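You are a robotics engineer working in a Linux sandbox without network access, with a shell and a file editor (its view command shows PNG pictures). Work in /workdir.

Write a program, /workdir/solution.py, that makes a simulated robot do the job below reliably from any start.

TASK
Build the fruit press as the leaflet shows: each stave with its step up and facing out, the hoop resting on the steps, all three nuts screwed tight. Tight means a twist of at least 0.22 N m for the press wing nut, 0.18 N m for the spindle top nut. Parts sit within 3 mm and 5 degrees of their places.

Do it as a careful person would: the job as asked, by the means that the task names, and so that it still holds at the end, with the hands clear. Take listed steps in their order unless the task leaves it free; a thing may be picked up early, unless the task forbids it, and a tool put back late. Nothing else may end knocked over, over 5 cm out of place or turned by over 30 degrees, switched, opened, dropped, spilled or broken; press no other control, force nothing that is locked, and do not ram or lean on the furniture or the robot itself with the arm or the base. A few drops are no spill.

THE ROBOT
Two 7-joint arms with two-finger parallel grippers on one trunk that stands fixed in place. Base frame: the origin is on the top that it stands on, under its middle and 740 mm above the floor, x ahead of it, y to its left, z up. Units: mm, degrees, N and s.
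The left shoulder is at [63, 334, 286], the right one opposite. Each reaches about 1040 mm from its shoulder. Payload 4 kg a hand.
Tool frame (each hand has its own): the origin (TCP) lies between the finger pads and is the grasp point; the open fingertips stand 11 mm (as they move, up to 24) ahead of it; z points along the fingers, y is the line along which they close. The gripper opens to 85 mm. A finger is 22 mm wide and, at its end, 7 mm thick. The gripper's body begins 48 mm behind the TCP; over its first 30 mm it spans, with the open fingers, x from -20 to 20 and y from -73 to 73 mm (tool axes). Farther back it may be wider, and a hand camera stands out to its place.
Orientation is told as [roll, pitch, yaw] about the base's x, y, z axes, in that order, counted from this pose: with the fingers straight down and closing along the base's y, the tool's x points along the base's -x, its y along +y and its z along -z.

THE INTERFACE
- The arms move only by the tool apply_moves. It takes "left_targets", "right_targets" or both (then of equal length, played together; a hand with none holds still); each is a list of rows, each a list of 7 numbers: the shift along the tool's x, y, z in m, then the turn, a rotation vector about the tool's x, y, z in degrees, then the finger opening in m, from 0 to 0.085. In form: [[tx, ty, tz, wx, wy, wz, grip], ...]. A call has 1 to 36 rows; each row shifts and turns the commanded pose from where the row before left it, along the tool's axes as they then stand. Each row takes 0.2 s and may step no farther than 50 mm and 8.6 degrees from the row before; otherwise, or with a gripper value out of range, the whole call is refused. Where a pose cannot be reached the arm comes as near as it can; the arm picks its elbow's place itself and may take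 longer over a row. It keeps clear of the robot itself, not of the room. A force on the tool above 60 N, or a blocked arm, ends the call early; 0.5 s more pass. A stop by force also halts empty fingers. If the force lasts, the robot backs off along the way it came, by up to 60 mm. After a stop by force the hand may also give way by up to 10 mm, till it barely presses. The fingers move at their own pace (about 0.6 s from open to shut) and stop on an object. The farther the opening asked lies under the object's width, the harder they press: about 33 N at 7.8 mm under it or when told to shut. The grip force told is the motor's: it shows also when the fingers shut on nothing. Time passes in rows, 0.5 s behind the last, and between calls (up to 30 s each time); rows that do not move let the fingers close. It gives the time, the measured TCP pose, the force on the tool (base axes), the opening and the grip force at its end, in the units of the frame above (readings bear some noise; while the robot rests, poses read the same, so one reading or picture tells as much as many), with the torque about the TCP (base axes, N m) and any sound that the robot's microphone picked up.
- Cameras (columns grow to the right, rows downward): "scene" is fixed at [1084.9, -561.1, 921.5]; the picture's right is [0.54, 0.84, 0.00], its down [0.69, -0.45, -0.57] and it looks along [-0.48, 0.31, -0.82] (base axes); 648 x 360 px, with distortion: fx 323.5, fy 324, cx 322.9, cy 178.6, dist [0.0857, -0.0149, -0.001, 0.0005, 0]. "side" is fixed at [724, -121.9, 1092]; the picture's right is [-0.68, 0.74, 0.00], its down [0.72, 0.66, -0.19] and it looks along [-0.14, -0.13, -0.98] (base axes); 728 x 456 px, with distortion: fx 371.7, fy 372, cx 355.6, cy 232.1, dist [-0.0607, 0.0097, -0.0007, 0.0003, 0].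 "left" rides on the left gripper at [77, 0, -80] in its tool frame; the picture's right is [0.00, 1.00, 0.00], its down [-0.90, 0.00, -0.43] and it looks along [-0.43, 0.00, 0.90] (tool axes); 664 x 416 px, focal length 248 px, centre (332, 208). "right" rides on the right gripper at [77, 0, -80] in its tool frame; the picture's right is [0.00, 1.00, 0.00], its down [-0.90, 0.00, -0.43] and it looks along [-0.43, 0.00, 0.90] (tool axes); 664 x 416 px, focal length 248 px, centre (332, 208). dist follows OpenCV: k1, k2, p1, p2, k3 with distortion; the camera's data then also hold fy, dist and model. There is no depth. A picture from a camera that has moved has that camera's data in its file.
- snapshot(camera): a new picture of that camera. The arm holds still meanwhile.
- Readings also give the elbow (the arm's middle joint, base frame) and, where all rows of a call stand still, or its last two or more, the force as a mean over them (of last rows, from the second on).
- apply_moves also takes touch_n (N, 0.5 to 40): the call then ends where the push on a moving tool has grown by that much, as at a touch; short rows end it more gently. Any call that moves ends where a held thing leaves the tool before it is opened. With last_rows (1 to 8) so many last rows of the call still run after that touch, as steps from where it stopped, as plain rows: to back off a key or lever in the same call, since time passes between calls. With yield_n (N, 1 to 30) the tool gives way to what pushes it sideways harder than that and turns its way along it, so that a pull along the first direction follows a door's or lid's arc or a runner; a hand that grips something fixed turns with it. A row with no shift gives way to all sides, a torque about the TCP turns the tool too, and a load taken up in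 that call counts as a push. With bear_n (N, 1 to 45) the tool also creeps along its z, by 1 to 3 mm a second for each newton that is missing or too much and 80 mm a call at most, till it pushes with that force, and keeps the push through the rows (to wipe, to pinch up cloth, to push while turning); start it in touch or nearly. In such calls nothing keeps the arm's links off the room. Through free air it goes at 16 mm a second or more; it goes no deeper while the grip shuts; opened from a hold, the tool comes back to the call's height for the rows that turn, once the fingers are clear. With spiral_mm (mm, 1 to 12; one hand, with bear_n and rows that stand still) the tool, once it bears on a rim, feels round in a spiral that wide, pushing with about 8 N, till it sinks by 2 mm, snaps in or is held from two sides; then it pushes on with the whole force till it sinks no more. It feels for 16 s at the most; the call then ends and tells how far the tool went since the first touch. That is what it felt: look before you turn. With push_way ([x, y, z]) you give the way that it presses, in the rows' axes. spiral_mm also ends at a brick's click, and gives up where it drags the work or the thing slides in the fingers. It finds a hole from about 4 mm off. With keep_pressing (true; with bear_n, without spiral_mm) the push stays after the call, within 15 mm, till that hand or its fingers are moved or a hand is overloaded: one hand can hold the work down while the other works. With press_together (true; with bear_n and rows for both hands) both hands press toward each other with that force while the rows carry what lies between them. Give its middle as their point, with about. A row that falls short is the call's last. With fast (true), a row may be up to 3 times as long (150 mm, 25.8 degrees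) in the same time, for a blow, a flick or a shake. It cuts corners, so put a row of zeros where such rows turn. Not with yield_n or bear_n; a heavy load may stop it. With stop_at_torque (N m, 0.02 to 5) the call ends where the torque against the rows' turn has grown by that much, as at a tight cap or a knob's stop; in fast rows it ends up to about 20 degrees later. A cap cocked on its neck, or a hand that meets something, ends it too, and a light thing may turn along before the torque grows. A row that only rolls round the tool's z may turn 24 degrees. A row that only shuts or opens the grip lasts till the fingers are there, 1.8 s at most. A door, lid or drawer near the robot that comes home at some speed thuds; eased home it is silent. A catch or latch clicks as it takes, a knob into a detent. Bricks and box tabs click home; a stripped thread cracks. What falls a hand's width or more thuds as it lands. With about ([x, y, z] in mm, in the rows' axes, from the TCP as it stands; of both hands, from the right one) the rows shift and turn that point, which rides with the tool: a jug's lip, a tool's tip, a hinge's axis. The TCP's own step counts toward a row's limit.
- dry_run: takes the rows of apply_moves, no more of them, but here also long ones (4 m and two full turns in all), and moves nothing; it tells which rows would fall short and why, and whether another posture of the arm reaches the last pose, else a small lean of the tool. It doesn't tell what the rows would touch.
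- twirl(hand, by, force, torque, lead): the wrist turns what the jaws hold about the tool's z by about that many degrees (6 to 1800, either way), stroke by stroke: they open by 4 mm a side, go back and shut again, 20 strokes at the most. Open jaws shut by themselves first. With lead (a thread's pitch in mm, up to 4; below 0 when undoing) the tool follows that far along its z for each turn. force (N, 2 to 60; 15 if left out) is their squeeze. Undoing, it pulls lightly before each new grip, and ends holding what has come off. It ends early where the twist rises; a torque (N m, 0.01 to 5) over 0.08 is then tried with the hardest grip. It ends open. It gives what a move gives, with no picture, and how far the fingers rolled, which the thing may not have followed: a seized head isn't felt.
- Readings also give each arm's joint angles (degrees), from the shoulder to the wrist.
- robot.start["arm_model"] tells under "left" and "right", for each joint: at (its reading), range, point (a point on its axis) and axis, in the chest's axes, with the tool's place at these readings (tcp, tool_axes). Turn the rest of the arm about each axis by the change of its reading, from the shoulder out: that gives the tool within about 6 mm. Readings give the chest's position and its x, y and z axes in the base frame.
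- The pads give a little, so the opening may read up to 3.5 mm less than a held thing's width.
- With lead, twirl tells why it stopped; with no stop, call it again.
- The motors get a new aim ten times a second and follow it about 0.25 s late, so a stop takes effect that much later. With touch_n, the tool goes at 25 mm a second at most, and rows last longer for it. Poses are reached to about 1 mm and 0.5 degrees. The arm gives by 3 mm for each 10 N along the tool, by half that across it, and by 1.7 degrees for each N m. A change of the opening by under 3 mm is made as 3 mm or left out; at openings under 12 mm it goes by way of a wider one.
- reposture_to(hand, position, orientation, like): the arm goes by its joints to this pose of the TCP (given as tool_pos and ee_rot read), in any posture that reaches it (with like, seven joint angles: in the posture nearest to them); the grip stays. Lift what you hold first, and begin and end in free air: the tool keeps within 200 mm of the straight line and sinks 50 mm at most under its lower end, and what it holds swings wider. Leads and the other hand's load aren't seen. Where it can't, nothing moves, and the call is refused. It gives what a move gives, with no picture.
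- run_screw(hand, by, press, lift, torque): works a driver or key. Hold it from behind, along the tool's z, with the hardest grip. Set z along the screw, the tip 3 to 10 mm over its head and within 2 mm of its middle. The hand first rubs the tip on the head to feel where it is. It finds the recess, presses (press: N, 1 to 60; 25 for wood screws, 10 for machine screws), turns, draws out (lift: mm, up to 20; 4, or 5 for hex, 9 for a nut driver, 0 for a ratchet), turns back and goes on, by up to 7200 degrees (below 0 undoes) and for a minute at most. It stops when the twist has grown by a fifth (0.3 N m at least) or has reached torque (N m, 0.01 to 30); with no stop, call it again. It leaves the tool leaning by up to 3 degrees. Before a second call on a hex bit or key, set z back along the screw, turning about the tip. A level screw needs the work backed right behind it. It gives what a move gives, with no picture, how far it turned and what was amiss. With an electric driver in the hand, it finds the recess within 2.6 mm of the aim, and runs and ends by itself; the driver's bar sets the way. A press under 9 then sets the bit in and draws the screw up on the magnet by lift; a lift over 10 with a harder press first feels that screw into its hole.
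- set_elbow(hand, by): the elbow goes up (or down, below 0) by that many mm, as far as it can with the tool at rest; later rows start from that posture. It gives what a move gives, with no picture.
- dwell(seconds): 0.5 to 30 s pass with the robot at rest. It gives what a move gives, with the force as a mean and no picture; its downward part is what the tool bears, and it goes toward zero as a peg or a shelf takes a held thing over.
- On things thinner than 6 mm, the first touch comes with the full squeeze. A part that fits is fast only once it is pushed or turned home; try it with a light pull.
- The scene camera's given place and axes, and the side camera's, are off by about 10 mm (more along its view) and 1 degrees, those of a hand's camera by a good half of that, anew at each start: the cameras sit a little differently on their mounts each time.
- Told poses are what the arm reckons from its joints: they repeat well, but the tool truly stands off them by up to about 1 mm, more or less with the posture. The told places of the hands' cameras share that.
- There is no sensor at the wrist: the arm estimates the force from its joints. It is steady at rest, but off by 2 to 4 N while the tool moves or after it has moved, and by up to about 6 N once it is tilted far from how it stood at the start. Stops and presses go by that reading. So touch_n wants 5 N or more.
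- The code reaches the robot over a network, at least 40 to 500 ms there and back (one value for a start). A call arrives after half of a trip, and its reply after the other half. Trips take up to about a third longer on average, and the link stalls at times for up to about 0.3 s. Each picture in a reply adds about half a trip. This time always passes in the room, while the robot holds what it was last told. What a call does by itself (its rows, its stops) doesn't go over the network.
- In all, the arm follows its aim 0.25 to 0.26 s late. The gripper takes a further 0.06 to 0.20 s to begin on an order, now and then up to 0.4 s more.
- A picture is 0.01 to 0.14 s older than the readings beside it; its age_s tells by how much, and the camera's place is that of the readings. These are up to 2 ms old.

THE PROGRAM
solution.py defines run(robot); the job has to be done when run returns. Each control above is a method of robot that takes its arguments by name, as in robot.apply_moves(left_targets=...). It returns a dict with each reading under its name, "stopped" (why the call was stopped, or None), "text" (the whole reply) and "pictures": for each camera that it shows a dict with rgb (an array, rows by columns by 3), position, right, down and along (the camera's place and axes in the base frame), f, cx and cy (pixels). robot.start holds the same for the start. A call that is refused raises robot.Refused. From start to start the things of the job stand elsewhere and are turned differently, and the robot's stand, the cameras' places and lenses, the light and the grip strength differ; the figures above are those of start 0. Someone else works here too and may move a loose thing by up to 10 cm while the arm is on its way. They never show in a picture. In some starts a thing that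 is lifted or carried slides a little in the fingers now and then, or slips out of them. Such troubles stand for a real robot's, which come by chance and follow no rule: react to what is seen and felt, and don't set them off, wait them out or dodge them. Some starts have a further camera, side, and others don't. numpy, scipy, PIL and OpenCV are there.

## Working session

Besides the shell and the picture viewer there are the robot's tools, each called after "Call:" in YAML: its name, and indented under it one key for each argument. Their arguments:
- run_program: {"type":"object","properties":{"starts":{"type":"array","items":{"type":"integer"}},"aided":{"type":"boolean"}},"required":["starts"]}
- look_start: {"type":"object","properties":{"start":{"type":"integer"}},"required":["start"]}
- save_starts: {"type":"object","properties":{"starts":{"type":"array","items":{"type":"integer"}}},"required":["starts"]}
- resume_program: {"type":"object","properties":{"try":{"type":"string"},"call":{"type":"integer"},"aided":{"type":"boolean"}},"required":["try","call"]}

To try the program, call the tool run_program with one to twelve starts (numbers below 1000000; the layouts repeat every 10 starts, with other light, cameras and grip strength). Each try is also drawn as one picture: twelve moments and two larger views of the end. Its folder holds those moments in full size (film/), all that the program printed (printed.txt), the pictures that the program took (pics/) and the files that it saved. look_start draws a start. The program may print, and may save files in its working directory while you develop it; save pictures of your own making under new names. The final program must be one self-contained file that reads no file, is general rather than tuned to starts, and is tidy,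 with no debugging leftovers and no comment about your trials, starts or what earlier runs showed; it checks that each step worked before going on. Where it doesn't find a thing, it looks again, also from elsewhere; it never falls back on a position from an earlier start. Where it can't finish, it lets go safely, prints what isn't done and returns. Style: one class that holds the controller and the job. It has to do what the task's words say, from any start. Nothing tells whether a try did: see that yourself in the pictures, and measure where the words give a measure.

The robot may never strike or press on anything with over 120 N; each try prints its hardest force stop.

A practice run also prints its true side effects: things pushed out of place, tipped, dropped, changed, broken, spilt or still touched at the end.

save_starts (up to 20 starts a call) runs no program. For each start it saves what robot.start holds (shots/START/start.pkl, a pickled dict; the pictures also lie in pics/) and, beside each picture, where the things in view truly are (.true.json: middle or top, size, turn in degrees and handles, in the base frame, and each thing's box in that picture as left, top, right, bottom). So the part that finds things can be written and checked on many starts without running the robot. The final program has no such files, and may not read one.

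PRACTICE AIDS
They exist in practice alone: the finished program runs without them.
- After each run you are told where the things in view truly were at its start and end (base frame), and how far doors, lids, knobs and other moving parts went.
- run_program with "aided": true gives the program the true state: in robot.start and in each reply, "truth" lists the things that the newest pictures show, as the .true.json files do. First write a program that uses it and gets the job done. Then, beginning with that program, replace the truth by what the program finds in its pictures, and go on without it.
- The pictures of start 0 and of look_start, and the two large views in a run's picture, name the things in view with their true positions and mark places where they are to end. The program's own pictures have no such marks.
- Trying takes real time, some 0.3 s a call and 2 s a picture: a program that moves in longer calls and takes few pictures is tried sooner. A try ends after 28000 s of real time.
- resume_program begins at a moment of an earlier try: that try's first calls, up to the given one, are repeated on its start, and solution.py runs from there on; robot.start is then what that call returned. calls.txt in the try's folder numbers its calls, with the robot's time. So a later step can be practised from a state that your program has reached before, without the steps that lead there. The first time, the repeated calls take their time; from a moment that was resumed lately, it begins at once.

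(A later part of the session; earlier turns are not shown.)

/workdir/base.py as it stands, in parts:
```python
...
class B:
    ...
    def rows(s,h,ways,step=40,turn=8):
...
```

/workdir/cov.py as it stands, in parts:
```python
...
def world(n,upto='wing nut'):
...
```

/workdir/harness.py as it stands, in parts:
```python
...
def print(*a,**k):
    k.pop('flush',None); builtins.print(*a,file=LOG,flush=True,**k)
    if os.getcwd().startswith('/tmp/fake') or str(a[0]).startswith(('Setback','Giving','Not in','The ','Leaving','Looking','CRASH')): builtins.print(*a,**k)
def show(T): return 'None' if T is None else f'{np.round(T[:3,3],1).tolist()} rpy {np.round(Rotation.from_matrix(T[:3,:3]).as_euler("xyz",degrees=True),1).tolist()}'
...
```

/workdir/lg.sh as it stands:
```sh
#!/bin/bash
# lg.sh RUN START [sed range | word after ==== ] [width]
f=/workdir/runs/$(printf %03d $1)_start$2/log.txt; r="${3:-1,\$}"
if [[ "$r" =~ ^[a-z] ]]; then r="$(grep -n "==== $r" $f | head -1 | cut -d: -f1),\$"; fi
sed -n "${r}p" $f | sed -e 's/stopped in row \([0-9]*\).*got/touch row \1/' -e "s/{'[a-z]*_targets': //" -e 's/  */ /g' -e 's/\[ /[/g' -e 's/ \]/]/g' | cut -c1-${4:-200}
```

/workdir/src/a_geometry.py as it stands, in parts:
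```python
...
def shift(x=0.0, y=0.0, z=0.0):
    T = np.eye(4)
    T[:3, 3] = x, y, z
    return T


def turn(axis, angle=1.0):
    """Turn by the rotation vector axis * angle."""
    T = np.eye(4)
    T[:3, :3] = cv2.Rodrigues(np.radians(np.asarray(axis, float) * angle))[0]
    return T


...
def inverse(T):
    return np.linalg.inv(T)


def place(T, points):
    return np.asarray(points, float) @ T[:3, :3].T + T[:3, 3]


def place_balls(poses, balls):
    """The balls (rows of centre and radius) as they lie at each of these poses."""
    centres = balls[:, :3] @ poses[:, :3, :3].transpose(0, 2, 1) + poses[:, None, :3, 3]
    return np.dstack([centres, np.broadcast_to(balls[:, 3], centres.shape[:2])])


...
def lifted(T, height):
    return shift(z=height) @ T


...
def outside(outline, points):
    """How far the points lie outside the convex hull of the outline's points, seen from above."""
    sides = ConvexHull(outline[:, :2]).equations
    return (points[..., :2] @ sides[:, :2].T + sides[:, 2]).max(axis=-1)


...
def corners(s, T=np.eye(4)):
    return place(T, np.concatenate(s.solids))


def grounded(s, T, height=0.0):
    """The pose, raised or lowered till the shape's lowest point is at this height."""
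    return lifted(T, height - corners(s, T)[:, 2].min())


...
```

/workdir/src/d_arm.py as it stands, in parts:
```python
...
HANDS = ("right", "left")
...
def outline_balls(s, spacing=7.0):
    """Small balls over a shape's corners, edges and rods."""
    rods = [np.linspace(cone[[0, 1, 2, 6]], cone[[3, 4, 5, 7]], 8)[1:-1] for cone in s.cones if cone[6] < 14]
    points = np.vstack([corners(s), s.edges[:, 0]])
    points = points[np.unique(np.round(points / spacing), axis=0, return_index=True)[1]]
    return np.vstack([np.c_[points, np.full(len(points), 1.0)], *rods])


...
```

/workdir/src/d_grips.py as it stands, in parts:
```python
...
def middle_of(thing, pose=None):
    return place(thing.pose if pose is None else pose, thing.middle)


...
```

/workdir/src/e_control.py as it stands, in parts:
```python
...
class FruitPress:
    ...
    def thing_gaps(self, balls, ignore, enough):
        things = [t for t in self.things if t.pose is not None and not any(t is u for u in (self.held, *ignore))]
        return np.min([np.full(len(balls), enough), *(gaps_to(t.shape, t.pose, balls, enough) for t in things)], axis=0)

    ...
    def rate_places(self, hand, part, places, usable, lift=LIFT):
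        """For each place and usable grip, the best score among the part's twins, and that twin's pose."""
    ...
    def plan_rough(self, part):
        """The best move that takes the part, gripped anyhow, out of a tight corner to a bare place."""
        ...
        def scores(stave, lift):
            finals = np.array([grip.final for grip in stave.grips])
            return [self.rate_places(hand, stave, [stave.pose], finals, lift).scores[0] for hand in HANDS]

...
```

```bash
cd /workdir && grep -h -B1 "robot's body\|out of reach" runs/02[01]_*/log.txt runs/019_*/log.txt | grep -v '^--' | sed 's/  */ /g' | cut -c1-260 | head -24; ./lg.sh 21 43 bar 200 | grep "PLAN\|PRESSED\|check_hold\|slid\|align\|LOWERED" | head -40
```

```text
#406 t782.5 r fetch.travel 7 at [ 148.1 -360.6 89.8] [ 15.5 -49.5 66.2] F [ 4.1 -2.3 -0.6] Tz 0.24 gap 20.9 0.1 J [-58 44 23 139 -29 58 5] 
 >> ["right hand out of reach, approached as far as the arm can: row 6 (row 6: the arm would meet the robot's body; short by 3.0 mm and 4.0 degrees)"]
#407 t813.3 r fetch.travel 2 at [ 148.1 -360.7 89.5] [ 15.5 -49.6 66.1] F [ 4.4 -2.5 0.2] Tz 0.36 gap 20.9 0.1 J [-58 44 23 139 -29 58 5] 
 >> ["right hand out of reach, approached as far as the arm can: row 1 (row 1: the arm would meet the robot's body; short by 5.0 mm and 5.0 degrees)"]
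#408 t844.2 r fetch.travel 2 at [ 148.1 -360.7 89.5] [ 15.5 -49.6 66.2] F [ 4.8 -2.6 0.3] Tz 0.4 gap 20.9 0.0 J [-58 44 23 139 -29 58 5] 
 >> ["right hand out of reach, approached as far as the arm can: row 1 (row 1: the arm would meet the robot's body; short by 5.0 mm and 5.0 degrees)"]
#409 t875.0 r fetch.travel 2 at [ 148.1 -360.7 89.5] [ 15.5 -49.6 66.2] F [ 4.7 -2.6 0.1] Tz 0.4 gap 20.9 0.1 J [-58 44 23 139 -29 58 5] 
 >> ["right hand out of reach, approached as far as the arm can: row 1 (row 1: the arm would meet the robot's body; short by 5.0 mm and 5.0 degrees)"]
#410 t905.9 r fetch.travel 2 at [ 148.1 -360.7 89.5] [ 15.5 -49.6 66.2] F [ 4.6 -2.7 0. ] Tz 0.38 gap 20.9 0.1 J [-58 44 23 139 -29 58 5] 
 >> ["right hand out of reach, approached as far as the arm can: row 1 (row 1: the arm would meet the robot's body; short by 5.0 mm and 5.0 degrees)"]
#411 t936.8 r fetch.travel 2 at [ 148.1 -360.7 89.5] [ 15.5 -49.6 66.1] F [ 4.7 -2.5 -0.1] Tz 0.38 gap 20.9 0.2 J [-58 44 23 139 -29 58 5] 
 >> ["right hand out of reach, approached as far as the arm can: row 1 (row 1: the arm would meet the robot's body; short by 5.0 mm and 5.0 degrees)"]
#412 t967.6 r fetch.travel 2 at [ 148.1 -360.7 89.5] [ 15.5 -49.6 66.1] F [ 4.7 -2.6 0.1] Tz 0.39 gap 20.9 0.0 J [-58 44 23 139 -29 58 5] 
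 >> ["right hand out of reach, approached as far as the arm can: row 1 (row 1: the arm would meet the robot's body; short by 5.0 mm and 5.0 degrees)"]
#413 t998.5 r fetch.travel 2 at [ 148.1 -360.7 89.5] [ 15.5 -49.6 66.2] F [ 4.8 -2.7 0.1] Tz 0.41 gap 20.9 0.1 J [-58 44 23 139 -29 58 5] 
 >> ["right hand out of reach, approached as far as the arm can: row 1 (row 1: the arm would meet the robot's body; short by 5.0 mm and 5.0 degrees)"]
#414 t1029.3 r fetch.travel 2 at [ 148.1 -360.7 89.5] [ 15.5 -49.6 66.2] F [ 4.8 -2.8 0.1] Tz 0.41 gap 20.9 0.0 J [-58 44 23 139 -29 58 5] 
 >> ["right hand out of reach, approached as far as the arm can: row 1 (row 1: the arm would meet the robot's body; short by 5.0 mm and 5.0 degrees)"]
#415 t1060.2 r fetch.travel 2 at [ 148.1 -360.7 89.5] [ 15.5 -49.6 66.2] F [ 4.9 -2.7 0.2] Tz 0.41 gap 20.9 0.0 J [-58 44 23 139 -29 58 5] 
 >> ["right hand out of reach, approached as far as the arm can: row 1 (row 1: the arm would meet the robot's body; short by 5.0 mm and 5.0 degrees)"]
#416 t1091.0 r fetch.travel 2 at [ 148.1 -360.7 89.5] [ 15.5 -49.6 66.2] F [ 4.9 -2.6 0.1] Tz 0.41 gap 20.9 0.0 J [-58 44 23 139 -29 58 5] 
 >> ["right hand out of reach, approached as far as the arm can: row 1 (row 1: the arm would meet the robot's body; short by 5.0 mm and 5.0 degrees)"]
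#417 t1121.9 r fetch.travel 2 at [ 148.1 -360.7 89.5] [ 15.5 -49.6 66.2] F [ 4.9 -2.8 0.3] Tz 0.4 gap 20.9 0.1 J [-58 44 23 139 -29 58 5] 
 >> ["right hand out of reach, approached as far as the arm can: row 1 (row 1: the arm would meet the robot's body; short by 5.0 mm and 5.0 degrees)"]
PLAN bar right final True score -1.1 w27.6 grip [5.7, 0.0, 27.2] rpy [0.0, -15.0, 180.0] tilt 15->15 to [554.3, -157.6, 230.5] rpy [0.0, 0.0, 178.6] 0.3s
 check_hold bar 0.43 n169 by [1.4, -0.1, -0.3] [-0.2, -2.4, 0.1]
 check_hold bar 0.38 n169 by [-0.3, -0.3, 1.0] [-0.2, 0.3, 0.0]
 align bar 0.42 n240 by [-0.4, -0.2, 0.0] [0.0, 0.0, -0.1]
 check_hold bar 0.44 n169 by [-0.6, -0.3, -0.5] [-0.1, 0.7, -0.4]
 align bar 0.46 n248 by [-0.4, -0.1, 0.0] [0.0, 0.0, 0.0]
 PRESSED bar to 11.3 off aim [-1.5 -0. -6.5] grip [0.5, 0.4, 0.4] rpy [-0.4, -3.3, -0.1]
 check_hold bar 0.41 n170 by [0.3, 0.0, 0.2] [0.0, 0.2, -0.1]
 align bar 0.40 n265 by [-0.3, -0.3, 0.0] [0.0, 0.0, -0.1]
 PRESSED bar to 11.8 off aim [-2.4 0.1 -6.6] grip [1.0, 0.3, 0.5] rpy [-0.4, -3.5, -0.2]
 check_hold bar 0.38 n169 by [0.3, 0.3, 0.3] [0.3, -0.5, -0.0]
 align bar 0.44 n251 by [-0.6, -0.2, 0.0] [0.0, 0.0, -0.1]
 PRESSED bar to 5.1 off aim [-3.1 -0.1 -6.5] grip [1.1, 0.1, 0.6] rpy [-0.1, -2.9, -0.3]
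 check_hold bar 0.40 n167 by [0.1, 0.1, -0.1] [-0.0, -0.3, 0.0]
 align bar 0.42 n249 by [-0.8, -0.2, 0.0] [0.0, 0.0, -0.1]
 PRESSED bar to 7.6 off aim [-3.7 -0.6 -8.8] grip [1.0, 0.1, 0.5] rpy [-0.1, -2.6, -0.3]
 check_hold bar 0.38 n169 by [0.1, -0.3, 0.3] [-0.2, 0.4, -0.1]
 align bar 0.40 n274 by [-0.2, -0.3, 0.0] [0.0, 0.0, -0.1]
 PRESSED bar to 11.5 off aim [-1.7 0.6 -7.] grip [1.3, 0.2, 0.7] rpy [-0.3, -3.1, -0.3]
 check_hold bar 0.41 n169 by [-0.0, 0.3, -0.6] [0.1, -0.3, 0.1]
 align bar 0.43 n247 by [-0.6, -0.2, 0.0] [0.0, 0.0, -0.2]
 PRESSED bar to 0.3 off aim [-0.9 0.7 -2.] grip [1.0, 0.0, 0.1] rpy [-0.1, -2.8, -0.2]
LOWERED bar True calls 24 [-0.7, -0.5, 0.3] [0.0, -0.5, 0.1]
PLAN top nut right final False score -7.2 w27 grip [-8.1, 0.0, 28.5] rpy [0.0, 45.0, 180.0] tilt 48->45 to [474.5, 61.7, 0.0] rpy [0.0, 0.0, -60.0] 4.2s
 check_hold top nut 0.49 n51 by [0.4, -0.8, -0.7] [-0.4, -0.1, -0.3]
 check_hold top nut 0.70 n51 by [0.1, 0.1, 0.6] [0.1, -0.0, 0.0]
PLAN top nut right final True score 4.5 w27 grip [0.0, 0.0, 29.0] rpy [0.0, 0.0, 0.0] tilt 4->0 to [554.5, -158.3, 242.5] rpy [0.0, 0.0, 59.0] 5.2s
 check_hold top nut 0.53 n76 by [0.0, 0.8, -0.1] [1.4, -0.1, 0.0]
 slid? 0.59 in tool [-2.7, 0.0, 0.6] [-0.0, -5.2, -0.0]
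 check_hold top nut 0.44 n75 by [-0.3, -0.1, -1.7] [0.2, 0.3, -0.0]
 slid? 0.51 in tool [-2.1, -0.2, 3.2] [0.2, -3.2, 0.0]
 align top nut 0.46 n195 by [-0.2, -0.1, 0.0] [0.0, 0.0, 0.0]
 check_hold top nut 0.51 n76 by [0.2, -0.0, 0.3] [-0.1, -0.2, 0.0]
 align top nut 0.40 n143 by [-0.1, 0.1, 0.0] [0.0, 0.0, 0.0]
 check_hold top nut 0.62 n76 by [-0.2, 0.3, 1.0] [0.7, 0.3, -0.0]
 align top nut 0.49 n184 by [-0.6, -0.0, 0.0] [0.0, 0.0, 0.1]
 check_hold top nut 0.59 n76 by [-0.3, 0.2, -0.1] [0.3, 0.3, -0.0]
 align top nut 0.41 n144 by [-0.1, -0.5, 0.0] [0.0, 0.0, 0.1]
```

```bash
cd /workdir && grep -B1 "robot's body\|out of reach" runs/021_*/log.txt | grep -v '^--' | sed 's/  */ /g; s/runs.021_start//' | cut -c1-250 | head; ./lg.sh 21 45 wing 220 | grep -v "refit\|snap\|peek\.\|set_fingers\|run_down\|align" | head -36
```

```text
40/log.txt-#537 t1224.4 r let_go.rise 3 at [ 565.5 -174.9 289.5] [ 0.3 -22.1 -175. ] F [ 0.1 0.9 -1.4] Tz -0.07 gap 41.8 0.0 J [ 13 52 -6 32 0 117 -13] 
40/log.txt: >> ['right hand out of reach, approached as far as the arm can: row 3 (row 3: joint 6 at its end (1 is at the shoulder); short by 17.0 mm and 0.0 degrees)']
45/log.txt-#301 t707.3 r fetch.travel 24 at [ 147.4 -370.2 333.5] [ 49.1 60.3 -17.2] F [0.9 1.5 5.6] Tz 0.65 gap 56.0 0.0 J [-105 44 -70 115 -8 103 153] 
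45/log.txt: >> ["right hand out of reach, approached as far as the arm can: row 18 (row 18: the arm would meet the robot's body; short by 17.0 mm and 0.0 degrees)"]
45/log.txt-#303 t719.4 r fetch.travel 33 at [ 150.8 -352.6 326.6] [ 0.2 -48.1 110.9] F [-2.2 -0.5 4.4] Tz -0.07 gap 33.9 0.0 J [-64 5 -11 119 -11 104 -14] 
45/log.txt: >> ["right hand out of reach, approached as far as the arm can: row 28 (row 28: the arm would meet the robot's body; short by 32.0 mm and 0.0 degrees)"]
==== wing nut: call 281, t644.2, real 993 s, cpu 98 s, 200 MB
 examine wing nut 0.60 n276 by [-0.3, -0.9, -1.3] [-2.8, 0.9, 1.5]
 match wing nut near [147, -341, 17] 27t 0.62 n285 [136.7, -339.6, 14.4] rpy [90.1, -7.2, 81.9] 0.6s
 match wing nut near [147, -341, 17] 954t 0.61 n285 [136.7, -339.6, 14.2] rpy [89.9, -7.2, 82.0] 3.7s
EXAMINED wing nut True [136.7, -339.6, 16.8] rpy [90.1, -7.2, 81.9]
PLAN wing nut right final False score -12.6 w42 grip [0.0, -20.1, 22.6] rpy [0.0, 50.0, -90.0] tilt 41->32 to [370.6, 50.2, 2.7] rpy [-18.0, 0.0, -120.0] 1.9s
#288 t668.0 r fetch.travel 21 at [158.4 -345.2 93.] [-9.2 -39.9 178.1] F [2.7 -0.4 1.3] Tz 0.23 gap 56.0 0.0 J [-34 38 -27 133 12 54 -10]
#290 t671.8 r fetch.grasp 4 10 at [159.2 -345.7 38.1] [-9.8 -39.7 179.7] F [-0.3 2.3 2.9] Tz 0.42 gap 56.0 0.0 J [-31 48 -23 134 18 44 -13]
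 >> ['stopped in row 1 (right hand): the held thing left the tool; the commanded pose is now the measured one']
#293 t676.3 r grasp.rise 2 at [158.4 -345.7 83.5] [-9.7 -39.5 179.5] F [0.1 0.6 0.7] Tz 0.22 gap 56.3 0.0 J [-34 39 -27 134 13 52 -10]
Setback with the wing nut: the fingers did not get hold of it.
 examine wing nut 0.14 n306 by [-0.0, 0.6, 0.9] [-1.4, 0.5, 0.8]
 match wing nut near [148, -341, 17] 27t 0.69 n272 [137.3, -339.5, 16.0] rpy [89.6, -21.8, 27.6] 0.3s
 match wing nut near [148, -341, 17] 954t 0.69 n272 [137.2, -339.5, 15.9] rpy [89.4, -22.0, 27.7] 6.5s
EXAMINED wing nut True [137.3, -339.5, 17.4] rpy [89.6, -21.8, 27.6]
PLAN wing nut right final False score -11.0 w42 grip [0.0, 13.9, 31.7] rpy [0.0, -20.0, -90.0] tilt 71->20 to [370.6, 50.2, 0.0] rpy [0.0, 0.0, -30.0] 3.4s
#301 t707.3 r fetch.travel 24 at [147.4 -370.2 333.5] [49.1 60.3 -17.2] F [0.9 1.5 5.6] Tz 0.65 gap 56.0 0.0 J [-105 44 -70 115 -8 103 153] 
 >> ["right hand out of reach, approached as far as the arm can: row 18 (row 18: the arm would meet the robot's body; short by 17.0 mm and 0.0 degrees)"]
Setback with the wing nut: the hand was stopped on its way.
PLAN wing nut right final False score -2.1 w26.0R grip [15.8, 22.9, 18.7] rpy [-8.4, 41.3, 62.6] tilt 48->48 to [361.0, 53.2, 10.4] rpy [89.6, -21.8, 72.6] 7.2s
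#303 t719.4 r fetch.travel 33 at [150.8 -352.6 326.6] [0.2 -48.1 110.9] F [-2.2 -0.5 4.4] Tz -0.07 gap 33.9 0.0 J [-64 5 -11 119 -11 104 -14] 
 >> ["right hand out of reach, approached as far as the arm can: row 28 (row 28: the arm would meet the robot's body; short by 32.0 mm and 0.0 degrees)"]
Setback with the wing nut: the hand was stopped on its way.
PLAN wing nut right final False score -2.7 w18.0R grip [20.4, 18.9, 2.9] rpy [78.9, 37.0, 104.0] tilt 48->48 to [367.5, 40.6, 10.4] rpy [89.6, -21.8, 162.6] 6.9s
#305 t728.8 r fetch.travel 16 at [149.4 -336.9 97.2] [29.4 -40.3 154.8] F [-1.3 0.9 0.8] Tz 0.41 gap 25.9 0.0 J [-12 44 -31 131 20 62 -52]
#307 t732.5 r fetch.grasp 4 10 at [152.4 -337.2 43.] [29.1 -40. 154.5] F [1.2 -0.7 1.5] Tz 0.08 gap 25.9 0.0 J [-10 53 -27 130 25 54 -56]
#310 t736.9 r grasp.rise 2 at [152.3 -337.2 88.1] [28.9 -39.8 154.1] F [1.5 0.2 0.2] Tz 0.14 gap 25.9 0.2 J [-13 45 -30 130 20 61 -53]
Setback with the wing nut: the fingers did not get hold of it.
 examine wing nut 0.10 n311 by [2.2, 0.2, 2.5] [-1.4, 1.1, -0.0]
 match wing nut near [144, -349, 17] 27t 0.21 n289 [138.5, -340.7, 21.2] rpy [96.7, 7.2, -20.9] 0.5s
 match wing nut near [144, -349, 17] 954t 0.26 n249 [132.7, -355.9, 18.5] rpy [-167.1, -60.1, 72.1] 6.0s
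 match wing nut near [113, -354, 10] 27t 0.41 n258 [112.7, -350.3, 8.6] rpy [87.5, -6.8, 34.7] 0.3s
 match wing nut near [113, -354, 10] 954t 0.62 n270 [113.7, -349.3, 7.8] rpy [89.0, -19.3, 33.9] 4.5s
 match wing nut near [126, -261, 10] 27t 0.37 n215 [127.0, -254.0, 6.9] rpy [101.8, -2.7, -60.5] 0.3s
 match wing nut near [126, -261, 10] 954t 0.61 n201 [129.1, -255.6, 12.7] rpy [121.2, -1.4, -69.9] 5.8s
 examine wing nut 0.61 n252 by [0.5, 0.4, -0.5] [1.0, 0.6, -0.7]
```

```bash
cd /workdir && export OMP_NUM_THREADS=1 && cat > cov2.py <<'E'
"""which grips reach a nut that lies anywhere near the rack"""
import sys; sys.path.insert(0,'/workdir')
from cov import *
import builtins
rng=np.random.default_rng(int(sys.argv[2])); d=world(int(sys.argv[1])); p=d.upper_parts[3]; d.upper_parts[4].pose=None
W=np.array([g.width for g in p.grips]); rows=[]
ob=outline_balls(p.shape,2)
while len(rows)<int(sys.argv[3]):
    xy=place(d.rack.pose,(rng.uniform(-170,220),rng.uniform(-170,140),0))
    roll=rng.choice([0,18.5,-18.5,18.5,-18.5])
    T=shift(*xy)@turn(Z,rng.uniform(0,360))@turn(Y,roll)@turn(X,90)
    on=outside(corners(d.rack.shape,d.rack.pose),middle_of(p,T))
    if abs(on)<15: continue
    T=grounded(p.shape,T,(8 if on<0 else 0))
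    b=place_balls(lifted(T,1.2)[None],ob); near=d.thing_gaps(b,[p],30)[0]
    if near<-.3: continue
    p.pose=T
    r=np.array([d.rate_places(h,p,[T],np.ones(len(p.grips),bool)).scores[0]+(2.5 if h!=d.hand else 0) for h in HANDS]).max(axis=0)
    best=[r[W==w].max() for w in (42,17.2,11)]
    rough=d.plan_rough(p).score if max(best)==-np.inf else 0
    rows.append((*xy[:2],roll,*best,rough))
    if max(best)==-np.inf: builtins.print('none',show(inverse(d.rack.pose)@T),f'ped {np.hypot(xy[0]-60,xy[1]+330):.0f} rough {rough:.1f}',flush=True)
a=np.array(rows); ok=a[:,3:6]>-np.inf
builtins.print('n',len(a),'tips',ok[:,0].mean(),'between',ok[:,1].mean(),'hub',ok[:,2].mean(),'any',ok.any(axis=1).mean(),'rough or any',(a[:,6]>-np.inf).mean())
E
(timeout 500 python cov2.py 0 1 120 > /tmp/c0.txt 2>&1 &); timeout 500 python cov2.py 9 2 120 > /tmp/c9.txt 2>&1; sleep 5; cat /tmp/c0.txt /tmp/c9.txt
```

```text
none [73.2, 70.8, 16.6] rpy [90.0, -18.5, -139.3] ped 329 rough 0.4
none [61.2, -89.4, 16.6] rpy [90.0, 18.5, -176.6] ped 267 rough -0.5
none [-21.6, 54.8, 16.6] rpy [90.0, -18.5, 155.2] ped 243 rough -1.1
none [168.3, 26.0, 8.6] rpy [90.0, 18.5, -68.3] ped 396 rough -1.8
none [27.4, 73.4, 16.6] rpy [90.0, 18.5, 106.2] ped 293 rough 0.4
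none [-75.0, -16.9, 16.6] rpy [90.0, 18.5, 172.5] ped 157 rough -1.2
none [-106.7, 53.3, 16.6] rpy [90.0, -18.5, 142.0] ped 187 rough -0.9
none [40.1, 105.2, 16.6] rpy [90.0, 18.5, -96.0] ped 323 rough -0.5
none [-156.2, -158.9, 8.6] rpy [90.0, 18.5, 16.2] ped 72 rough -1.3
none [98.5, 97.4, 16.6] rpy [90.0, 18.5, -103.7] ped 365 rough -0.0
none [72.5, 63.2, 16.6] rpy [90.0, 18.5, -145.8] ped 324 rough -0.8
none [194.3, 127.8, 8.6] rpy [90.0, 18.5, -88.5] ped 462 rough 0.4
none [32.7, 115.8, 16.6] rpy [90.0, 18.5, -78.7] ped 325 rough -0.3
none [7.3, 16.3, 16.6] rpy [90.0, -18.5, 35.4] ped 245 rough 0.3
none [-75.2, 106.1, 16.6] rpy [90.0, -18.5, -51.6] ped 248 rough -0.6
none [-154.9, 47.6, 8.6] rpy [90.0, -18.5, -82.3] ped 135 rough -1.0
none [-165.0, -78.0, 8.6] rpy [90.0, -18.5, -107.6] ped 88 rough -1.9
none [-152.8, 103.6, 8.6] rpy [90.0, 18.5, -148.6] ped 180 rough -1.0
none [-161.5, -70.1, 8.6] rpy [90.0, 18.5, -125.0] ped 89 rough -1.5
none [-26.7, 105.9, 16.6] rpy [90.0, 18.5, 72.0] ped 271 rough -0.6
none [-50.2, 58.6, 16.6] rpy [90.0, 18.5, -157.5] ped 226 rough -1.4
none [-103.8, 63.2, 16.6] rpy [90.0, 18.5, -108.8] ped 183 rough -1.2
none [174.9, 19.3, 8.6] rpy [90.0, -18.5, -69.8] ped 429 rough -1.6
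none [37.6, 96.1, 16.6] rpy [90.0, -18.5, -62.2] ped 321 rough -1.2
none [-118.4, 117.3, 16.8] rpy [90.0, 0.0, 26.1] ped 211 rough -1.1
none [171.3, 54.0, 8.8] rpy [90.0, 0.0, -139.8] ped 432 rough -2.3
none [-75.3, 114.1, 16.8] rpy [90.0, 0.0, -75.3] ped 238 rough -3.4
none [113.7, 54.0, 16.6] rpy [90.0, 18.5, 173.9] ped 377 rough -0.7
n 120 tips 0.16666666666666666 between 0.6666666666666666 hub 0.8833333333333333 any 0.8916666666666667 rough or any 1.0
```

```bash
cd /workdir && tail -1 /tmp/c0.txt; for s in 40 42 44 47 48; do echo "== $s"; grep -n "PLAN wing\|PLAN top\|PLAN bar\|Setback\|left the tool\|thud\|EXAMINED wing" runs/021_start$s/log.txt | sed 's/  */ /g' | cut -c1-175; done
```

```text
n 120 tips 0.1 between 0.6083333333333333 hub 0.8416666666666667 any 0.8583333333333333 rough or any 1.0
== 40
583:EXAMINED wing nut True [474.9, -356.8, 8.8] rpy [90.0, 0.0, -138.0]
584:PLAN wing nut right final False score -11.1 w42 grip [0.0, -20.1, 22.6] rpy [0.0, 50.0, -90.0] tilt 40->32 to [457.0, 45.4, 2.7] rpy [-18.0, 0.0, 30.0] 10.3s
595: >> ['heard: thud', 'stopped in row 21 (right hand): the held thing left the tool; the commanded pose is now the measured one']
596:Setback with the wing nut: the hand was stopped on its way.
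616:EXAMINED wing nut True [508.7, -28.1, 0.0] rpy [-0.0, -0.0, 72.0]
617:EXAMINED wing nut True [508.7, -28.1, 0.0] rpy [-0.0, -0.0, 72.0]
618:PLAN wing nut right final True score 4.7 w42 grip [0.0, 0.0, 28.9] rpy [0.0, 0.0, -90.0] tilt 0->0 to [475.4, -182.8, 186.0] rpy [0.0, 0.0, 5.7] 1.8s
667: >> ['stopped in row 3 (right hand): the held thing left the tool; the commanded pose is now the measured one']
697:EXAMINED wing nut True [475.9, -181.9, 186.0] rpy [-0.0, -0.0, 67.0]
727:EXAMINED wing nut True [178.0, -376.6, 13.1] rpy [119.9, 0.1, -37.4]
728:PLAN wing nut right final False score -26.8 w11 grip [7.2, 26.4, 5.5] rpy [90.0, 0.0, 150.0] tilt 41->30 to [206.6, -189.7, 26.3] rpy [90.0, -0.0, 89.9] 22.1s
739: >> ['stopped in row 4 (right hand): the held thing left the tool; the commanded pose is now the measured one']
740:Setback with the wing nut: the hand was stopped on its way.
760:EXAMINED wing nut True [210.8, -408.8, 0.0] rpy [0.0, 0.0, 163.7]
761:EXAMINED wing nut True [210.8, -408.8, 0.0] rpy [0.0, 0.0, 163.7]
762:PLAN wing nut right final False score -5.0 w42 grip [0.0, 7.7, 27.2] rpy [0.0, -50.0, -90.0] tilt 50->50 to [377.1, 46.3, 0.0] rpy [0.0, 0.0, 90.0] 4.0s
790:EXAMINED wing nut True [377.0, 47.6, 0.0] rpy [0.0, 0.0, 90.6]
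791:PLAN wing nut right final True score 4.5 w42 grip [0.0, 0.0, 28.9] rpy [0.0, 0.0, -90.0] tilt 0->0 to [638.7, -165.7, 186.0] rpy [0.0, 0.0, 5.6] 1.8s
867:PLAN bar right final True score -1.7 w27.6 grip [-5.7, 0.0, 27.2] rpy [0.0, -15.0, 0.0] tilt 15->15 to [557.1, -173.9, 230.5] rpy [0.0, 0.0, -175.2] 0.3s
1003:PLAN top nut right final False score -6.6 w27 grip [-8.1, 0.0, 28.5] rpy [0.0, 45.0, 180.0] tilt 48->45 to [457.2, 44.8, 0.0] rpy [0.0, 0.0, -60.0] 4.7s
1030:PLAN top nut right final True score 4.3 w27 grip [0.0, 0.0, 29.0] rpy [0.0, 0.0, 0.0] tilt 7->0 to [557.2, -175.2, 242.5] rpy [0.0, 0.0, 64.7] 5.7s
== 42
617:EXAMINED wing nut True [140.2, -273.9, 14.8] rpy [89.6, -23.9, -49.7]
618:PLAN wing nut left final False score -0.5 w30.0R grip [15.7, 21.0, 13.0] rpy [161.1, -57.0, 82.0] tilt 32->32 to [465.1, 59.1, 11.0] rpy [89.6, -23.9, -4.7] 5.3s
627:Setback with the wing nut: the fingers did not get hold of it.
636:EXAMINED wing nut True [147.6, -267.4, 16.6] rpy [89.8, 17.1, -60.4]
637:PLAN wing nut left final False score -0.3 w36.0R grip [-10.8, 20.7, 6.0] rpy [-119.3, -56.2, 42.2] tilt 16->16 to [473.0, 54.0, 14.6] rpy [89.8, 17.1, -60.4] 4.5s
648: >> ['stopped in row 3 (left hand): the held thing left the tool; the commanded pose is now the measured one']
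649:Setback with the wing nut: the hand was stopped on its way.
669:EXAMINED wing nut True [143.4, -291.4, 21.2] rpy [121.4, -1.4, 87.1]
670:EXAMINED wing nut True [143.4, -291.4, 21.2] rpy [121.4, -1.4, 87.1]
671:PLAN wing nut left final False score -27.8 w11 grip [0.0, 28.1, 5.5] rpy [-90.0, 0.0, 0.0] tilt 31->0 to [153.2, -244.3, 26.3] rpy [90.0, 0.0, 92.0] 38.6s
686:Setback with the wing nut: found no clear way for the hand.
704:EXAMINED wing nut True [143.1, -293.7, 21.4] rpy [121.7, -1.8, 85.3]
705:PLAN wing nut left final False score -28.8 w11 grip [0.0, 28.1, 5.5] rpy [-90.0, 0.0, 0.0] tilt 32->0 to [205.0, -243.7, 26.3] rpy [90.0, 0.0, 91.9] 45.8s
731:EXAMINED wing nut True [205.8, -243.4, 23.3] rpy [90.0, 0.0, 91.7]
732:PLAN wing nut left final False score -10.3 w42 grip [0.0, 14.1, 27.3] rpy [0.0, -50.0, -90.0] tilt 40->50 to [464.3, 49.1, 0.0] rpy [0.0, 0.0, 0.0] 6.9s
758:EXAMINED wing nut True [463.8, 51.6, 0.0] rpy [0.0, -0.0, -0.5]
759:PLAN wing nut right final True score -0.3 w42 grip [0.0, 0.0, 28.9] rpy [0.0, 0.0, -90.0] tilt 0->0 to [482.7, -183.0, 186.0] rpy [0.0, 0.0, -5.6] 2.1s
812: >> ['stopped in row 17 (right hand): the held thing left the tool; the commanded pose is now the measured one']
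842:EXAMINED wing nut True [482.6, -179.1, 185.9] rpy [0.0, -0.0, -12.5]
853: >> ['stopped in row 6 (right hand): the held thing left the tool; the commanded pose is now the measured one']
876:EXAMINED wing nut True [403.4, -330.5, 16.6] rpy [90.1, -18.4, -106.1]
877:PLAN wing nut right final False score -24.4 w11 grip [5.3, 26.3, 5.5] rpy [90.0, 0.0, 160.0] tilt 2->20 to [255.9, -171.5, 26.3] rpy [90.0, 0.0, 91.9] 31.3s
903:EXAMINED wing nut True [253.8, -165.5, 27.5] rpy [91.0, -21.2, 91.4]
904:PLAN wing nut right final False score -11.8 w42 grip [0.0, 19.6, 19.0] rpy [0.0, 80.0, 90.0] tilt 24->62 to [444.8, 52.0, 2.7] rpy [18.0, 0.0, 60.0] 7.2s
930:EXAMINED wing nut True [443.4, 52.9, 0.0] rpy [-0.0, 0.0, 60.3]
931:PLAN wing nut right final True score 4.7 w42 grip [0.0, 0.0, 28.9] rpy [0.0, 0.0, -90.0] tilt 0->0 to [646.5, -195.1, 186.0] rpy [0.0, 0.0, -5.0] 1.9s
998:EXAMINED wing nut True [646.1, -197.1, 189.5] rpy [-0.0, -0.0, -30.6]
1041:PLAN bar right final False score -13.2 w27.6 grip [0.0, 14.9, 30.2] rpy [0.0, -30.0, -90.0] tilt 34->30 to [445.2, 53.1, 0.0] rpy [0.0, 0.0, 0.0] 0.5s
1069:PLAN bar right final True score 3.1 w27.6 grip [0.0, 0.0, 25.9] rpy [0.0, 0.0, 0.0] tilt 0->0 to [565.2, -186.9, 230.5] rpy [0.0, 0.0, 173.4] 0.3s
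1075:Setback with the bar: it is not where it was seen.
1113:PLAN bar right final True score 3.1 w27.6 grip [0.0, 0.0, 25.9] rpy [0.0, 0.0, 0.0] tilt 0->0 to [565.2, -186.9, 230.5] rpy [0.0, 0.0, 173.4] 0.3s
1153:PLAN top nut right final False score -1.6 w28.0R grip [-6.4, 17.1, 17.6] rpy [-112.1, -82.2, 43.7] tilt 48->48 to [467.4, 60.1, 13.3] rpy [49.3, 0.0, -3.5] 2.7s
1184:PLAN top nut right final True score 4.0 w27 grip [0.0, 0.0, 29.0] rpy [0.0, 0.0, 0.0] tilt 8->0 to [566.9, -187.9, 242.5] rpy [0.0, 0.0, 52.5] 4.8s
== 44
560:EXAMINED wing nut True [414.0, -299.2, 8.5] rpy [89.7, 15.9, 6.2]
561:PLAN wing nut right final False score -22.8 w17.2 grip [3.9, 22.1, 8.6] rpy [90.0, 0.0, 170.0] tilt 26->10 to [315.2, -259.1, 26.3] rpy [90.0, -0.0, 91.7] 23.0s
588:EXAMINED wing nut True [314.0, -259.8, 26.9] rpy [90.6, -4.7, 91.3]
589:PLAN wing nut right final False score -5.5 w42 grip [0.0, 14.2, 23.7] rpy [0.0, 60.0, 90.0] tilt 31->60 to [430.4, 51.7, 0.0] rpy [0.0, 0.0, 30.0] 6.3s
615:EXAMINED wing nut True [430.9, 52.7, 0.0] rpy [-0.0, -0.0, 28.2]
616:PLAN wing nut right final True score 4.7 w42 grip [0.0, 0.0, 28.9] rpy [0.0, 0.0, -90.0] tilt 0->0 to [468.4, -167.8, 186.0] rpy [0.0, 0.0, -0.3] 4.1s
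695:EXAMINED wing nut True [468.1, -168.8, 185.6] rpy [-0.0, 0.0, -14.3]
702: >> ['stopped in row 8 (right hand): the held thing left the tool; the commanded pose is now the measured one']
725:EXAMINED wing nut True [375.5, -127.1, 16.8] rpy [90.7, 18.9, 90.1]
726:PLAN wing nut right final False score -21.5 w17.2 grip [0.0, 22.4, 8.6] rpy [90.0, 0.0, 180.0] tilt 19->0 to [366.9, -258.0, 26.3] rpy [90.0, -0.0, 91.6] 25.3s
752:EXAMINED wing nut True [368.9, -257.6, 27.0] rpy [92.3, 11.8, 91.2]
753:PLAN wing nut right final False score -16.2 w42 grip [0.0, -16.2, 18.4] rpy [0.0, -80.0, 90.0] tilt 17->10 to [208.9, -192.2, 26.3] rpy [-90.0, -0.0, -88.4] 34.2s
780:EXAMINED wing nut True [209.5, -192.1, 26.8] rpy [90.0, 0.0, 91.8]
781:PLAN wing nut right final False score -4.9 w42 grip [0.0, 12.6, 26.1] rpy [0.0, 50.0, 90.0] tilt 40->50 to [449.4, 52.4, 0.0] rpy [0.0, 0.0, 30.0] 13.8s
811:EXAMINED wing nut True [449.7, 53.1, 0.0] rpy [0.0, -0.0, 29.7]
812:PLAN wing nut right final True score 4.7 w42 grip [0.0, 0.0, 28.9] rpy [0.0, 0.0, -90.0] tilt 0->0 to [631.4, -167.8, 186.0] rpy [0.0, 0.0, -0.1] 4.1s
886:PLAN bar right final False score -13.8 w27.6 grip [0.0, 19.6, 26.5] rpy [0.0, -45.0, -90.0] tilt 18->45 to [449.7, 52.4, 0.0] rpy [0.0, 0.0, 30.0] 0.5s
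916:PLAN bar right final True score 2.7 w27.6 grip [0.0, 0.0, 25.9] rpy [0.0, 0.0, 0.0] tilt 4->0 to [549.7, -167.6, 230.5] rpy [0.0, 0.0, 179.7] 0.3s
957:PLAN top nut right final False score -7.1 w27 grip [8.1, 0.0, 28.5] rpy [0.0, 45.0, 0.0] tilt 48->45 to [470.8, 52.0, 0.0] rpy [0.0, 0.0, 120.0] 3.9s
984:PLAN top nut right final True score 4.4 w27 grip [0.0, 0.0, 29.0] rpy [0.0, 0.0, 0.0] tilt 4->0 to [550.8, -168.0, 242.5] rpy [0.0, 0.0, 59.5] 5.1s
== 47
81:Setback with the ring: found no clear way for the hand.
593:Setback with the plunger: found no clear way for the hand.
707:EXAMINED wing nut True [129.7, -254.9, 8.8] rpy [90.0, -0.0, -75.0]
708:PLAN wing nut left final False score -19.0 w42 grip [0.0, 18.7, 13.0] rpy [180.0, -70.0, 90.0] tilt 20->20 to [262.0, -244.7, 26.3] rpy [90.0, 0.0, 89.2] 25.4s
734:EXAMINED wing nut True [263.2, -246.0, 24.7] rpy [92.7, 1.7, 88.9]
735:PLAN wing nut left final False score -7.5 w42 grip [0.0, -14.2, 23.7] rpy [0.0, -60.0, 90.0] tilt 33->42 to [392.2, 58.1, 2.7] rpy [-18.0, 0.0, 150.0] 16.1s
761:EXAMINED wing nut True [393.2, 59.6, 0.0] rpy [-0.0, -0.0, 151.8]
762:PLAN wing nut left final True score 3.3 w42 grip [0.0, 0.0, 28.9] rpy [0.0, 0.0, -90.0] tilt 0->0 to [471.4, -168.4, 186.0] rpy [0.0, 0.0, -159.5] 5.0s
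839:EXAMINED wing nut True [297.0, -363.1, 8.5] rpy [85.1, 15.1, -53.8]
840:PLAN wing nut left final False score -32.3 w11 grip [-5.9, 27.8, 5.5] rpy [90.0, 0.0, -160.0] tilt 7->20 to [376.2, -247.7, 26.3] rpy [90.0, 0.0, -90.7] 22.4s
865:EXAMINED wing nut True [376.1, -246.9, 25.0] rpy [95.3, 1.1, -88.6]
866:PLAN wing nut left final False score -10.8 w42 grip [0.0, 16.0, 24.7] rpy [0.0, 60.0, 90.0] tilt 35->60 to [472.4, 38.1, 0.0] rpy [0.0, 0.0, 150.0] 8.5s
895:EXAMINED wing nut True [471.9, 36.5, 0.0] rpy [-0.0, -0.0, 150.3]
896:PLAN wing nut right final True score -0.3 w42 grip [0.0, 0.0, 28.9] rpy [0.0, 0.0, -90.0] tilt 0->0 to [633.4, -195.0, 186.0] rpy [0.0, 0.0, -9.2] 2.3s
971:PLAN bar right final True score -1.0 w27.6 grip [5.7, 0.0, 27.2] rpy [0.0, -15.0, 180.0] tilt 15->15 to [551.6, -181.3, 230.5] rpy [0.0, 0.0, 170.0] 0.4s
1070:PLAN top nut right final False score -4.0 w27 grip [-5.4, 0.0, 30.8] rpy [0.0, 15.0, 180.0] tilt 20->15 to [472.1, 38.8, 0.0] rpy [0.0, 0.0, 120.0] 11.3s
1097:PLAN top nut right final True score 4.6 w27 grip [0.0, 0.0, 29.0] rpy [0.0, 0.0, 0.0] tilt 3->0 to [552.1, -181.2, 242.5] rpy [0.0, 0.0, 80.1] 5.5s
== 48
611:Setback with the plunger: it is nowhere to be seen.
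733:Setback with the plunger: it is nowhere to be seen.
790: >> ['stopped (right hand): the held thing left the tool; the commanded pose is now the measured one']
791:Setback with the plunger: the arm was stopped on its way.
901:EXAMINED wing nut True [460.2, -359.2, 8.8] rpy [90.0, -0.0, -105.2]
902:PLAN wing nut left final False score -14.9 w42 grip [0.0, 18.6, 25.9] rpy [0.0, -40.0, -90.0] tilt 50->40 to [449.7, 52.5, 0.0] rpy [0.0, 0.0, 120.0] 13.5s
932:EXAMINED wing nut True [449.7, 52.6, 0.0] rpy [0.0, 0.0, 120.8]
933:PLAN wing nut left final True score 3.9 w42 grip [0.0, 0.0, 28.9] rpy [0.0, 0.0, 90.0] tilt 0->0 to [467.7, -168.1, 186.0] rpy [0.0, 0.0, -89.6] 1.8s
1009:EXAMINED wing nut True [398.2, -141.2, 17.1] rpy [-100.4, -40.6, -150.9]
1010:PLAN wing nut left final False score -31.6 w11 grip [-15.8, 22.4, 5.5] rpy [-90.0, 0.0, 50.0] tilt 12->50 to [374.2, -259.6, 26.3] rpy [90.0, 0.0, -90.0] 28.7s
1019:Setback with the wing nut: the fingers did not get hold of it.
1028:EXAMINED wing nut True [402.9, -137.3, 15.5] rpy [-93.1, -40.0, -172.5]
1029:PLAN wing nut left final False score -33.0 w11 grip [-15.8, 22.4, 5.5] rpy [-90.0, 0.0, 50.0] tilt 10->50 to [374.2, -259.6, 26.3] rpy [90.0, 0.0, -90.0] 31.0s
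1038:Setback with the wing nut: the fingers did not get hold of it.
1047:EXAMINED wing nut True [408.7, -138.6, 9.0] rpy [-91.5, -19.1, 178.5]
1048:PLAN wing nut left final False score -32.2 w11 grip [-15.8, 22.4, 5.5] rpy [90.0, 0.0, -130.0] tilt 31->50 to [374.2, -259.6, 26.3] rpy [90.0, 0.0, -90.0] 36.4s
1079:EXAMINED wing nut True [373.5, -260.1, 23.9] rpy [90.7, -16.8, -89.9]
1080:PLAN wing nut left final False score -16.1 w42 grip [0.0, -17.8, 25.2] rpy [0.0, -50.0, 90.0] tilt 43->50 to [370.2, 52.0, 0.0] rpy [0.0, 0.0, -60.0] 8.8s
1108:EXAMINED wing nut True [370.6, 52.8, 0.0] rpy [-0.0, 0.0, -62.6]
1109:PLAN wing nut right final True score -0.5 w42 grip [0.0, 0.0, 28.9] rpy [0.0, 0.0, -90.0] tilt 0->0 to [632.2, -167.4, 186.0] rpy [0.0, 0.0, 0.5] 2.2s
1184:PLAN bar right final False score -15.1 w27.6 grip [0.0, 14.9, 30.2] rpy [0.0, -30.0, -90.0] tilt 21->30 to [388.6, 54.8, 0.0] rpy [0.0, 0.0, -90.0] 0.8s
1212:PLAN bar right final True score 2.6 w27.6 grip [0.0, 0.0, 25.9] rpy [0.0, 0.0, 0.0] tilt 4->0 to [548.6, -165.2, 230.5] rpy [0.0, 0.0, 178.5] 0.3s
1253:PLAN top nut right final False score -3.1 w27 grip [5.4, 0.0, 30.8] rpy [0.0, 15.0, 0.0] tilt 22->15 to [448.9, 54.1, 0.0] rpy [0.0, 0.0, 120.0] 9.1s
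1280:PLAN top nut right final True score 4.7 w27 grip [0.0, 0.0, 29.0] rpy [0.0, 0.0, 0.0] tilt 0->0 to [548.9, -165.9, 242.5] rpy [0.0, 0.0, 57.9] 5.2s
```

```bash
cd /workdir && ./lg.sh 21 48 plunger 170 | grep -v "refit\|snap\|peek\.\|set_fingers\|overview\.\|^ \(ring\|hoop\|beam\|base\|rack\|mat \|leaflet\|wing\|bar\|top\)\|match \(wing\|bar\|top\)" | head -60; grep -A14 WORLD runs/021_start48/log.txt | grep plunger
```

```text
==== plunger: call 227, t434.0, real 728 s, cpu 74 s, 201 MB
 examine plunger 0.23 n401 by [-4.6, 0.2, 4.1] [1.2, 5.1, -0.0]
 match plunger near [981, -359, 15] 1t 0.24 n408 [977.6, -358.6, 9.4] rpy [0.3, -1.3, -0.0] 0.1s
 match plunger near [981, -359, 15] 288t 0.21 n245 [978.3, -358.7, 22.6] rpy [170.0, -4.7, -119.1] 1.3s
 match plunger near [983, -356, 10] 1t 0.21 n401 [976.4, -358.8, 7.2] rpy [-1.1, 2.4, -0.0] 0.1s
 match plunger near [983, -356, 10] 288t 0.21 n245 [978.3, -358.7, 22.7] rpy [170.0, -4.7, -119.1] 1.6s
EXAMINED plunger False None
#236 t463.0 r travel.swing_to at [354.4 24.8 384.9] [-0.1 25.4 -45.2] F [-1.2 0. -0.5] Tz -0.03 gap 85.2 0.1 J [32 21 -2 71 -24 92 100]
 match plunger near [989, -360, 10] 1t 0.44 n591 [981.0, -359.0, -4.4] rpy [-0.1, -1.4, -0.0] 0.1s
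WORLD 
 plunger [980.6, -359.0, 0.0] rpy [-0.0, -0.0, -0.0] 
 examine plunger 0.23 n377 by [-1.9, -0.6, -1.0] [-1.2, 3.6, 0.0]
 match plunger near [981, -359, 15] 1t 0.30 n382 [978.1, -359.5, 1.1] rpy [-0.7, 6.5, -0.0] 0.1s
 match plunger near [981, -359, 15] 288t 0.22 n250 [978.6, -358.8, 22.1] rpy [170.8, 5.8, -61.1] 1.9s
 match plunger near [983, -364, 10] 1t 0.27 n386 [975.8, -358.5, 4.6] rpy [0.6, 4.2, 0.0] 0.2s
 match plunger near [983, -364, 10] 288t 0.22 n250 [978.5, -358.8, 22.2] rpy [170.8, 5.8, -61.1] 1.6s
EXAMINED plunger False None
#254 t508.9 r travel.swing_to at [251.2 89.2 384.3] [-0.3 25.4 -30.3] F [-2.2 0.1 1.1] Tz 0.21 gap 85.2 0.1 J [48 22 -1 71 -25 92 101]
 match plunger near [989, -360, 10] 1t 0.46 n689 [980.4, -359.5, -4.4] rpy [-2.0, -1.2, 0.0] 0.2s
WORLD 
 plunger [980.1, -359.0, 0.0] rpy [0.0, 0.0, -0.0] 
 examine plunger 0.25 n379 by [-3.7, -0.2, 1.8] [-1.2, 1.9, 0.0]
 match plunger near [980, -359, 15] 1t 0.26 n378 [976.3, -359.1, 2.6] rpy [-1.2, 1.9, -0.0] 0.1s
 match plunger near [980, -359, 15] 288t 0.23 n250 [978.6, -358.9, 21.7] rpy [180.0, 10.5, -1.1] 1.4s
 match plunger near [983, -364, 10] 1t 0.24 n380 [975.9, -358.7, 5.3] rpy [0.8, 2.6, 0.0] 0.1s
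 match plunger near [983, -364, 10] 288t 0.23 n249 [978.6, -358.9, 21.7] rpy [170.6, -4.8, -119.1] 1.4s
 match plunger near [959, -481, 40] 1t 0.06 n341 [949.5, -463.8, 37.2] rpy [-1.7, 0.9, -0.0] 0.1s
 match plunger near [959, -481, 40] 288t 0.20 n336 [986.8, -477.5, 51.1] rpy [94.3, -0.1, -82.6] 1.6s
EXAMINED plunger False None
Setback with the plunger: it is nowhere to be seen.
 match plunger near [989, -360, 10] 1t 0.44 n591 [980.5, -358.8, -4.1] rpy [-0.1, -1.6, -0.0] 0.2s
WORLD 
 plunger [980.1, -358.8, 0.0] rpy [-0.0, -0.0, -0.0] 
 examine plunger 0.21 n376 by [-1.4, -1.1, -1.2] [-1.5, 1.7, 0.0]
 match plunger near [980, -359, 15] 1t 0.21 n376 [978.9, -360.4, -1.6] rpy [-1.7, 2.4, -0.0] 0.1s
 match plunger near [980, -359, 15] 288t 0.23 n250 [978.5, -358.9, 22.4] rpy [170.3, -4.8, -119.1] 1.4s
 match plunger near [983, -364, 10] 1t 0.25 n381 [975.9, -358.8, 5.1] rpy [0.7, 3.4, 0.0] 0.1s
 match plunger near [983, -364, 10] 288t 0.23 n250 [978.5, -359.0, 22.4] rpy [-179.4, 10.8, 0.1] 1.2s
EXAMINED plunger False None
#301 t619.9 r travel.swing_to at [251.2 89.3 385.] [0. 25.7 -29.8] F [-1.3 -1.5 -0.8] Tz -0.09 gap 85.2 0.0 J [47 22 -2 71 -24 92 101]
 match plunger near [989, -360, 10] 1t 0.42 n835 [981.0, -360.2, -5.1] rpy [-2.4, -0.6, 0.0] 0.3s
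 match plunger near [903, -524, 10] 1t 0.19 n277 [904.2, -515.3, 5.2] rpy [-0.1, 0.1, 0.0] 0.1s
 match plunger near [240, -524, 10] 1t 0.11 n533 [251.3, -549.4, 7.0] rpy [-1.3, -1.6, 0.0] 0.4s
 match plunger near [498, -111, 22] 1t 0.07 n382 [519.0, -125.6, 5.4] rpy [-1.6, -1.3, 0.0] 0.5s
WORLD 
 plunger [981.0, -360.2, 1.7] rpy [-2.4, -0.6, 0.0] 
 examine plunger 0.25 n391 by [-4.9, 0.7, 1.6] [0.0, 5.1, -0.2]
 match plunger near [981, -360, 17] 1t 0.31 n419 [975.6, -358.8, 5.8] rpy [-1.3, 7.9, -0.1] 0.3s
 match plunger near [981, -360, 17] 288t 0.20 n286 [978.4, -358.6, 22.1] rpy [170.5, -5.3, -119.0] 1.9s
 match plunger near [983, -357, 10] 1t 0.24 n410 [975.8, -358.6, 5.8] rpy [-1.8, 5.2, -0.1] 0.1s
 match plunger near [983, -357, 10] 288t 0.20 n286 [978.4, -358.6, 22.1] rpy [170.5, -5.2, -119.0] 2.3s
EXAMINED plunger False None
 examine plunger 0.13 n389 by [0.3, 2.2, -1.0] [-0.7, 1.0, -0.0]
 match plunger near [904, -515, 20] 1t 0.15 n387 [909.0, -508.8, 14.4] rpy [-2.9, -1.9, 0.1] 0.1s
 match plunger near [904, -515, 20] 288t 0.22 n391 [893.5, -495.6, -5.8] rpy [35.5, 3.4, -17.6] 1.6s
 match plunger near [961, -403, 40] 1t 0.08 n323 [967.0, -381.8, 22.3] rpy [0.3, 1.0, 0.0] 0.1s
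 match plunger near [961, -403, 40] 288t 0.07 n196 [965.2, -389.7, 51.6] rpy [144.8, 1.0, 139.2] 1.8s
EXAMINED plunger False None
 examine plunger 0.07 n390 by [0.7, 2.5, 1.6] [1.8, -0.3, 0.0]
 match plunger near [251, -549, 23] 1t 0.14 n388 [268.9, -536.2, -8.1] rpy [1.1, -0.3, -0.0] 0.1s
   plunger [980.6, -358.8, 0.0] rpy [-0.0, -0.0, -0.0] 
   plunger [980.6, -359.0, 0.0] rpy [-0.0, -0.0, -0.0] 
   plunger [980.1, -359.0, 0.0] rpy [0.0, 0.0, -0.0] 
   plunger [980.1, -358.8, 0.0] rpy [-0.0, -0.0, -0.0] 
   plunger [981.0, -360.2, 1.7] rpy [-2.4, -0.6, 0.0] 
   plunger [981.7, -359.3, 0.0] rpy [-0.0, -0.0, -0.0] 
```

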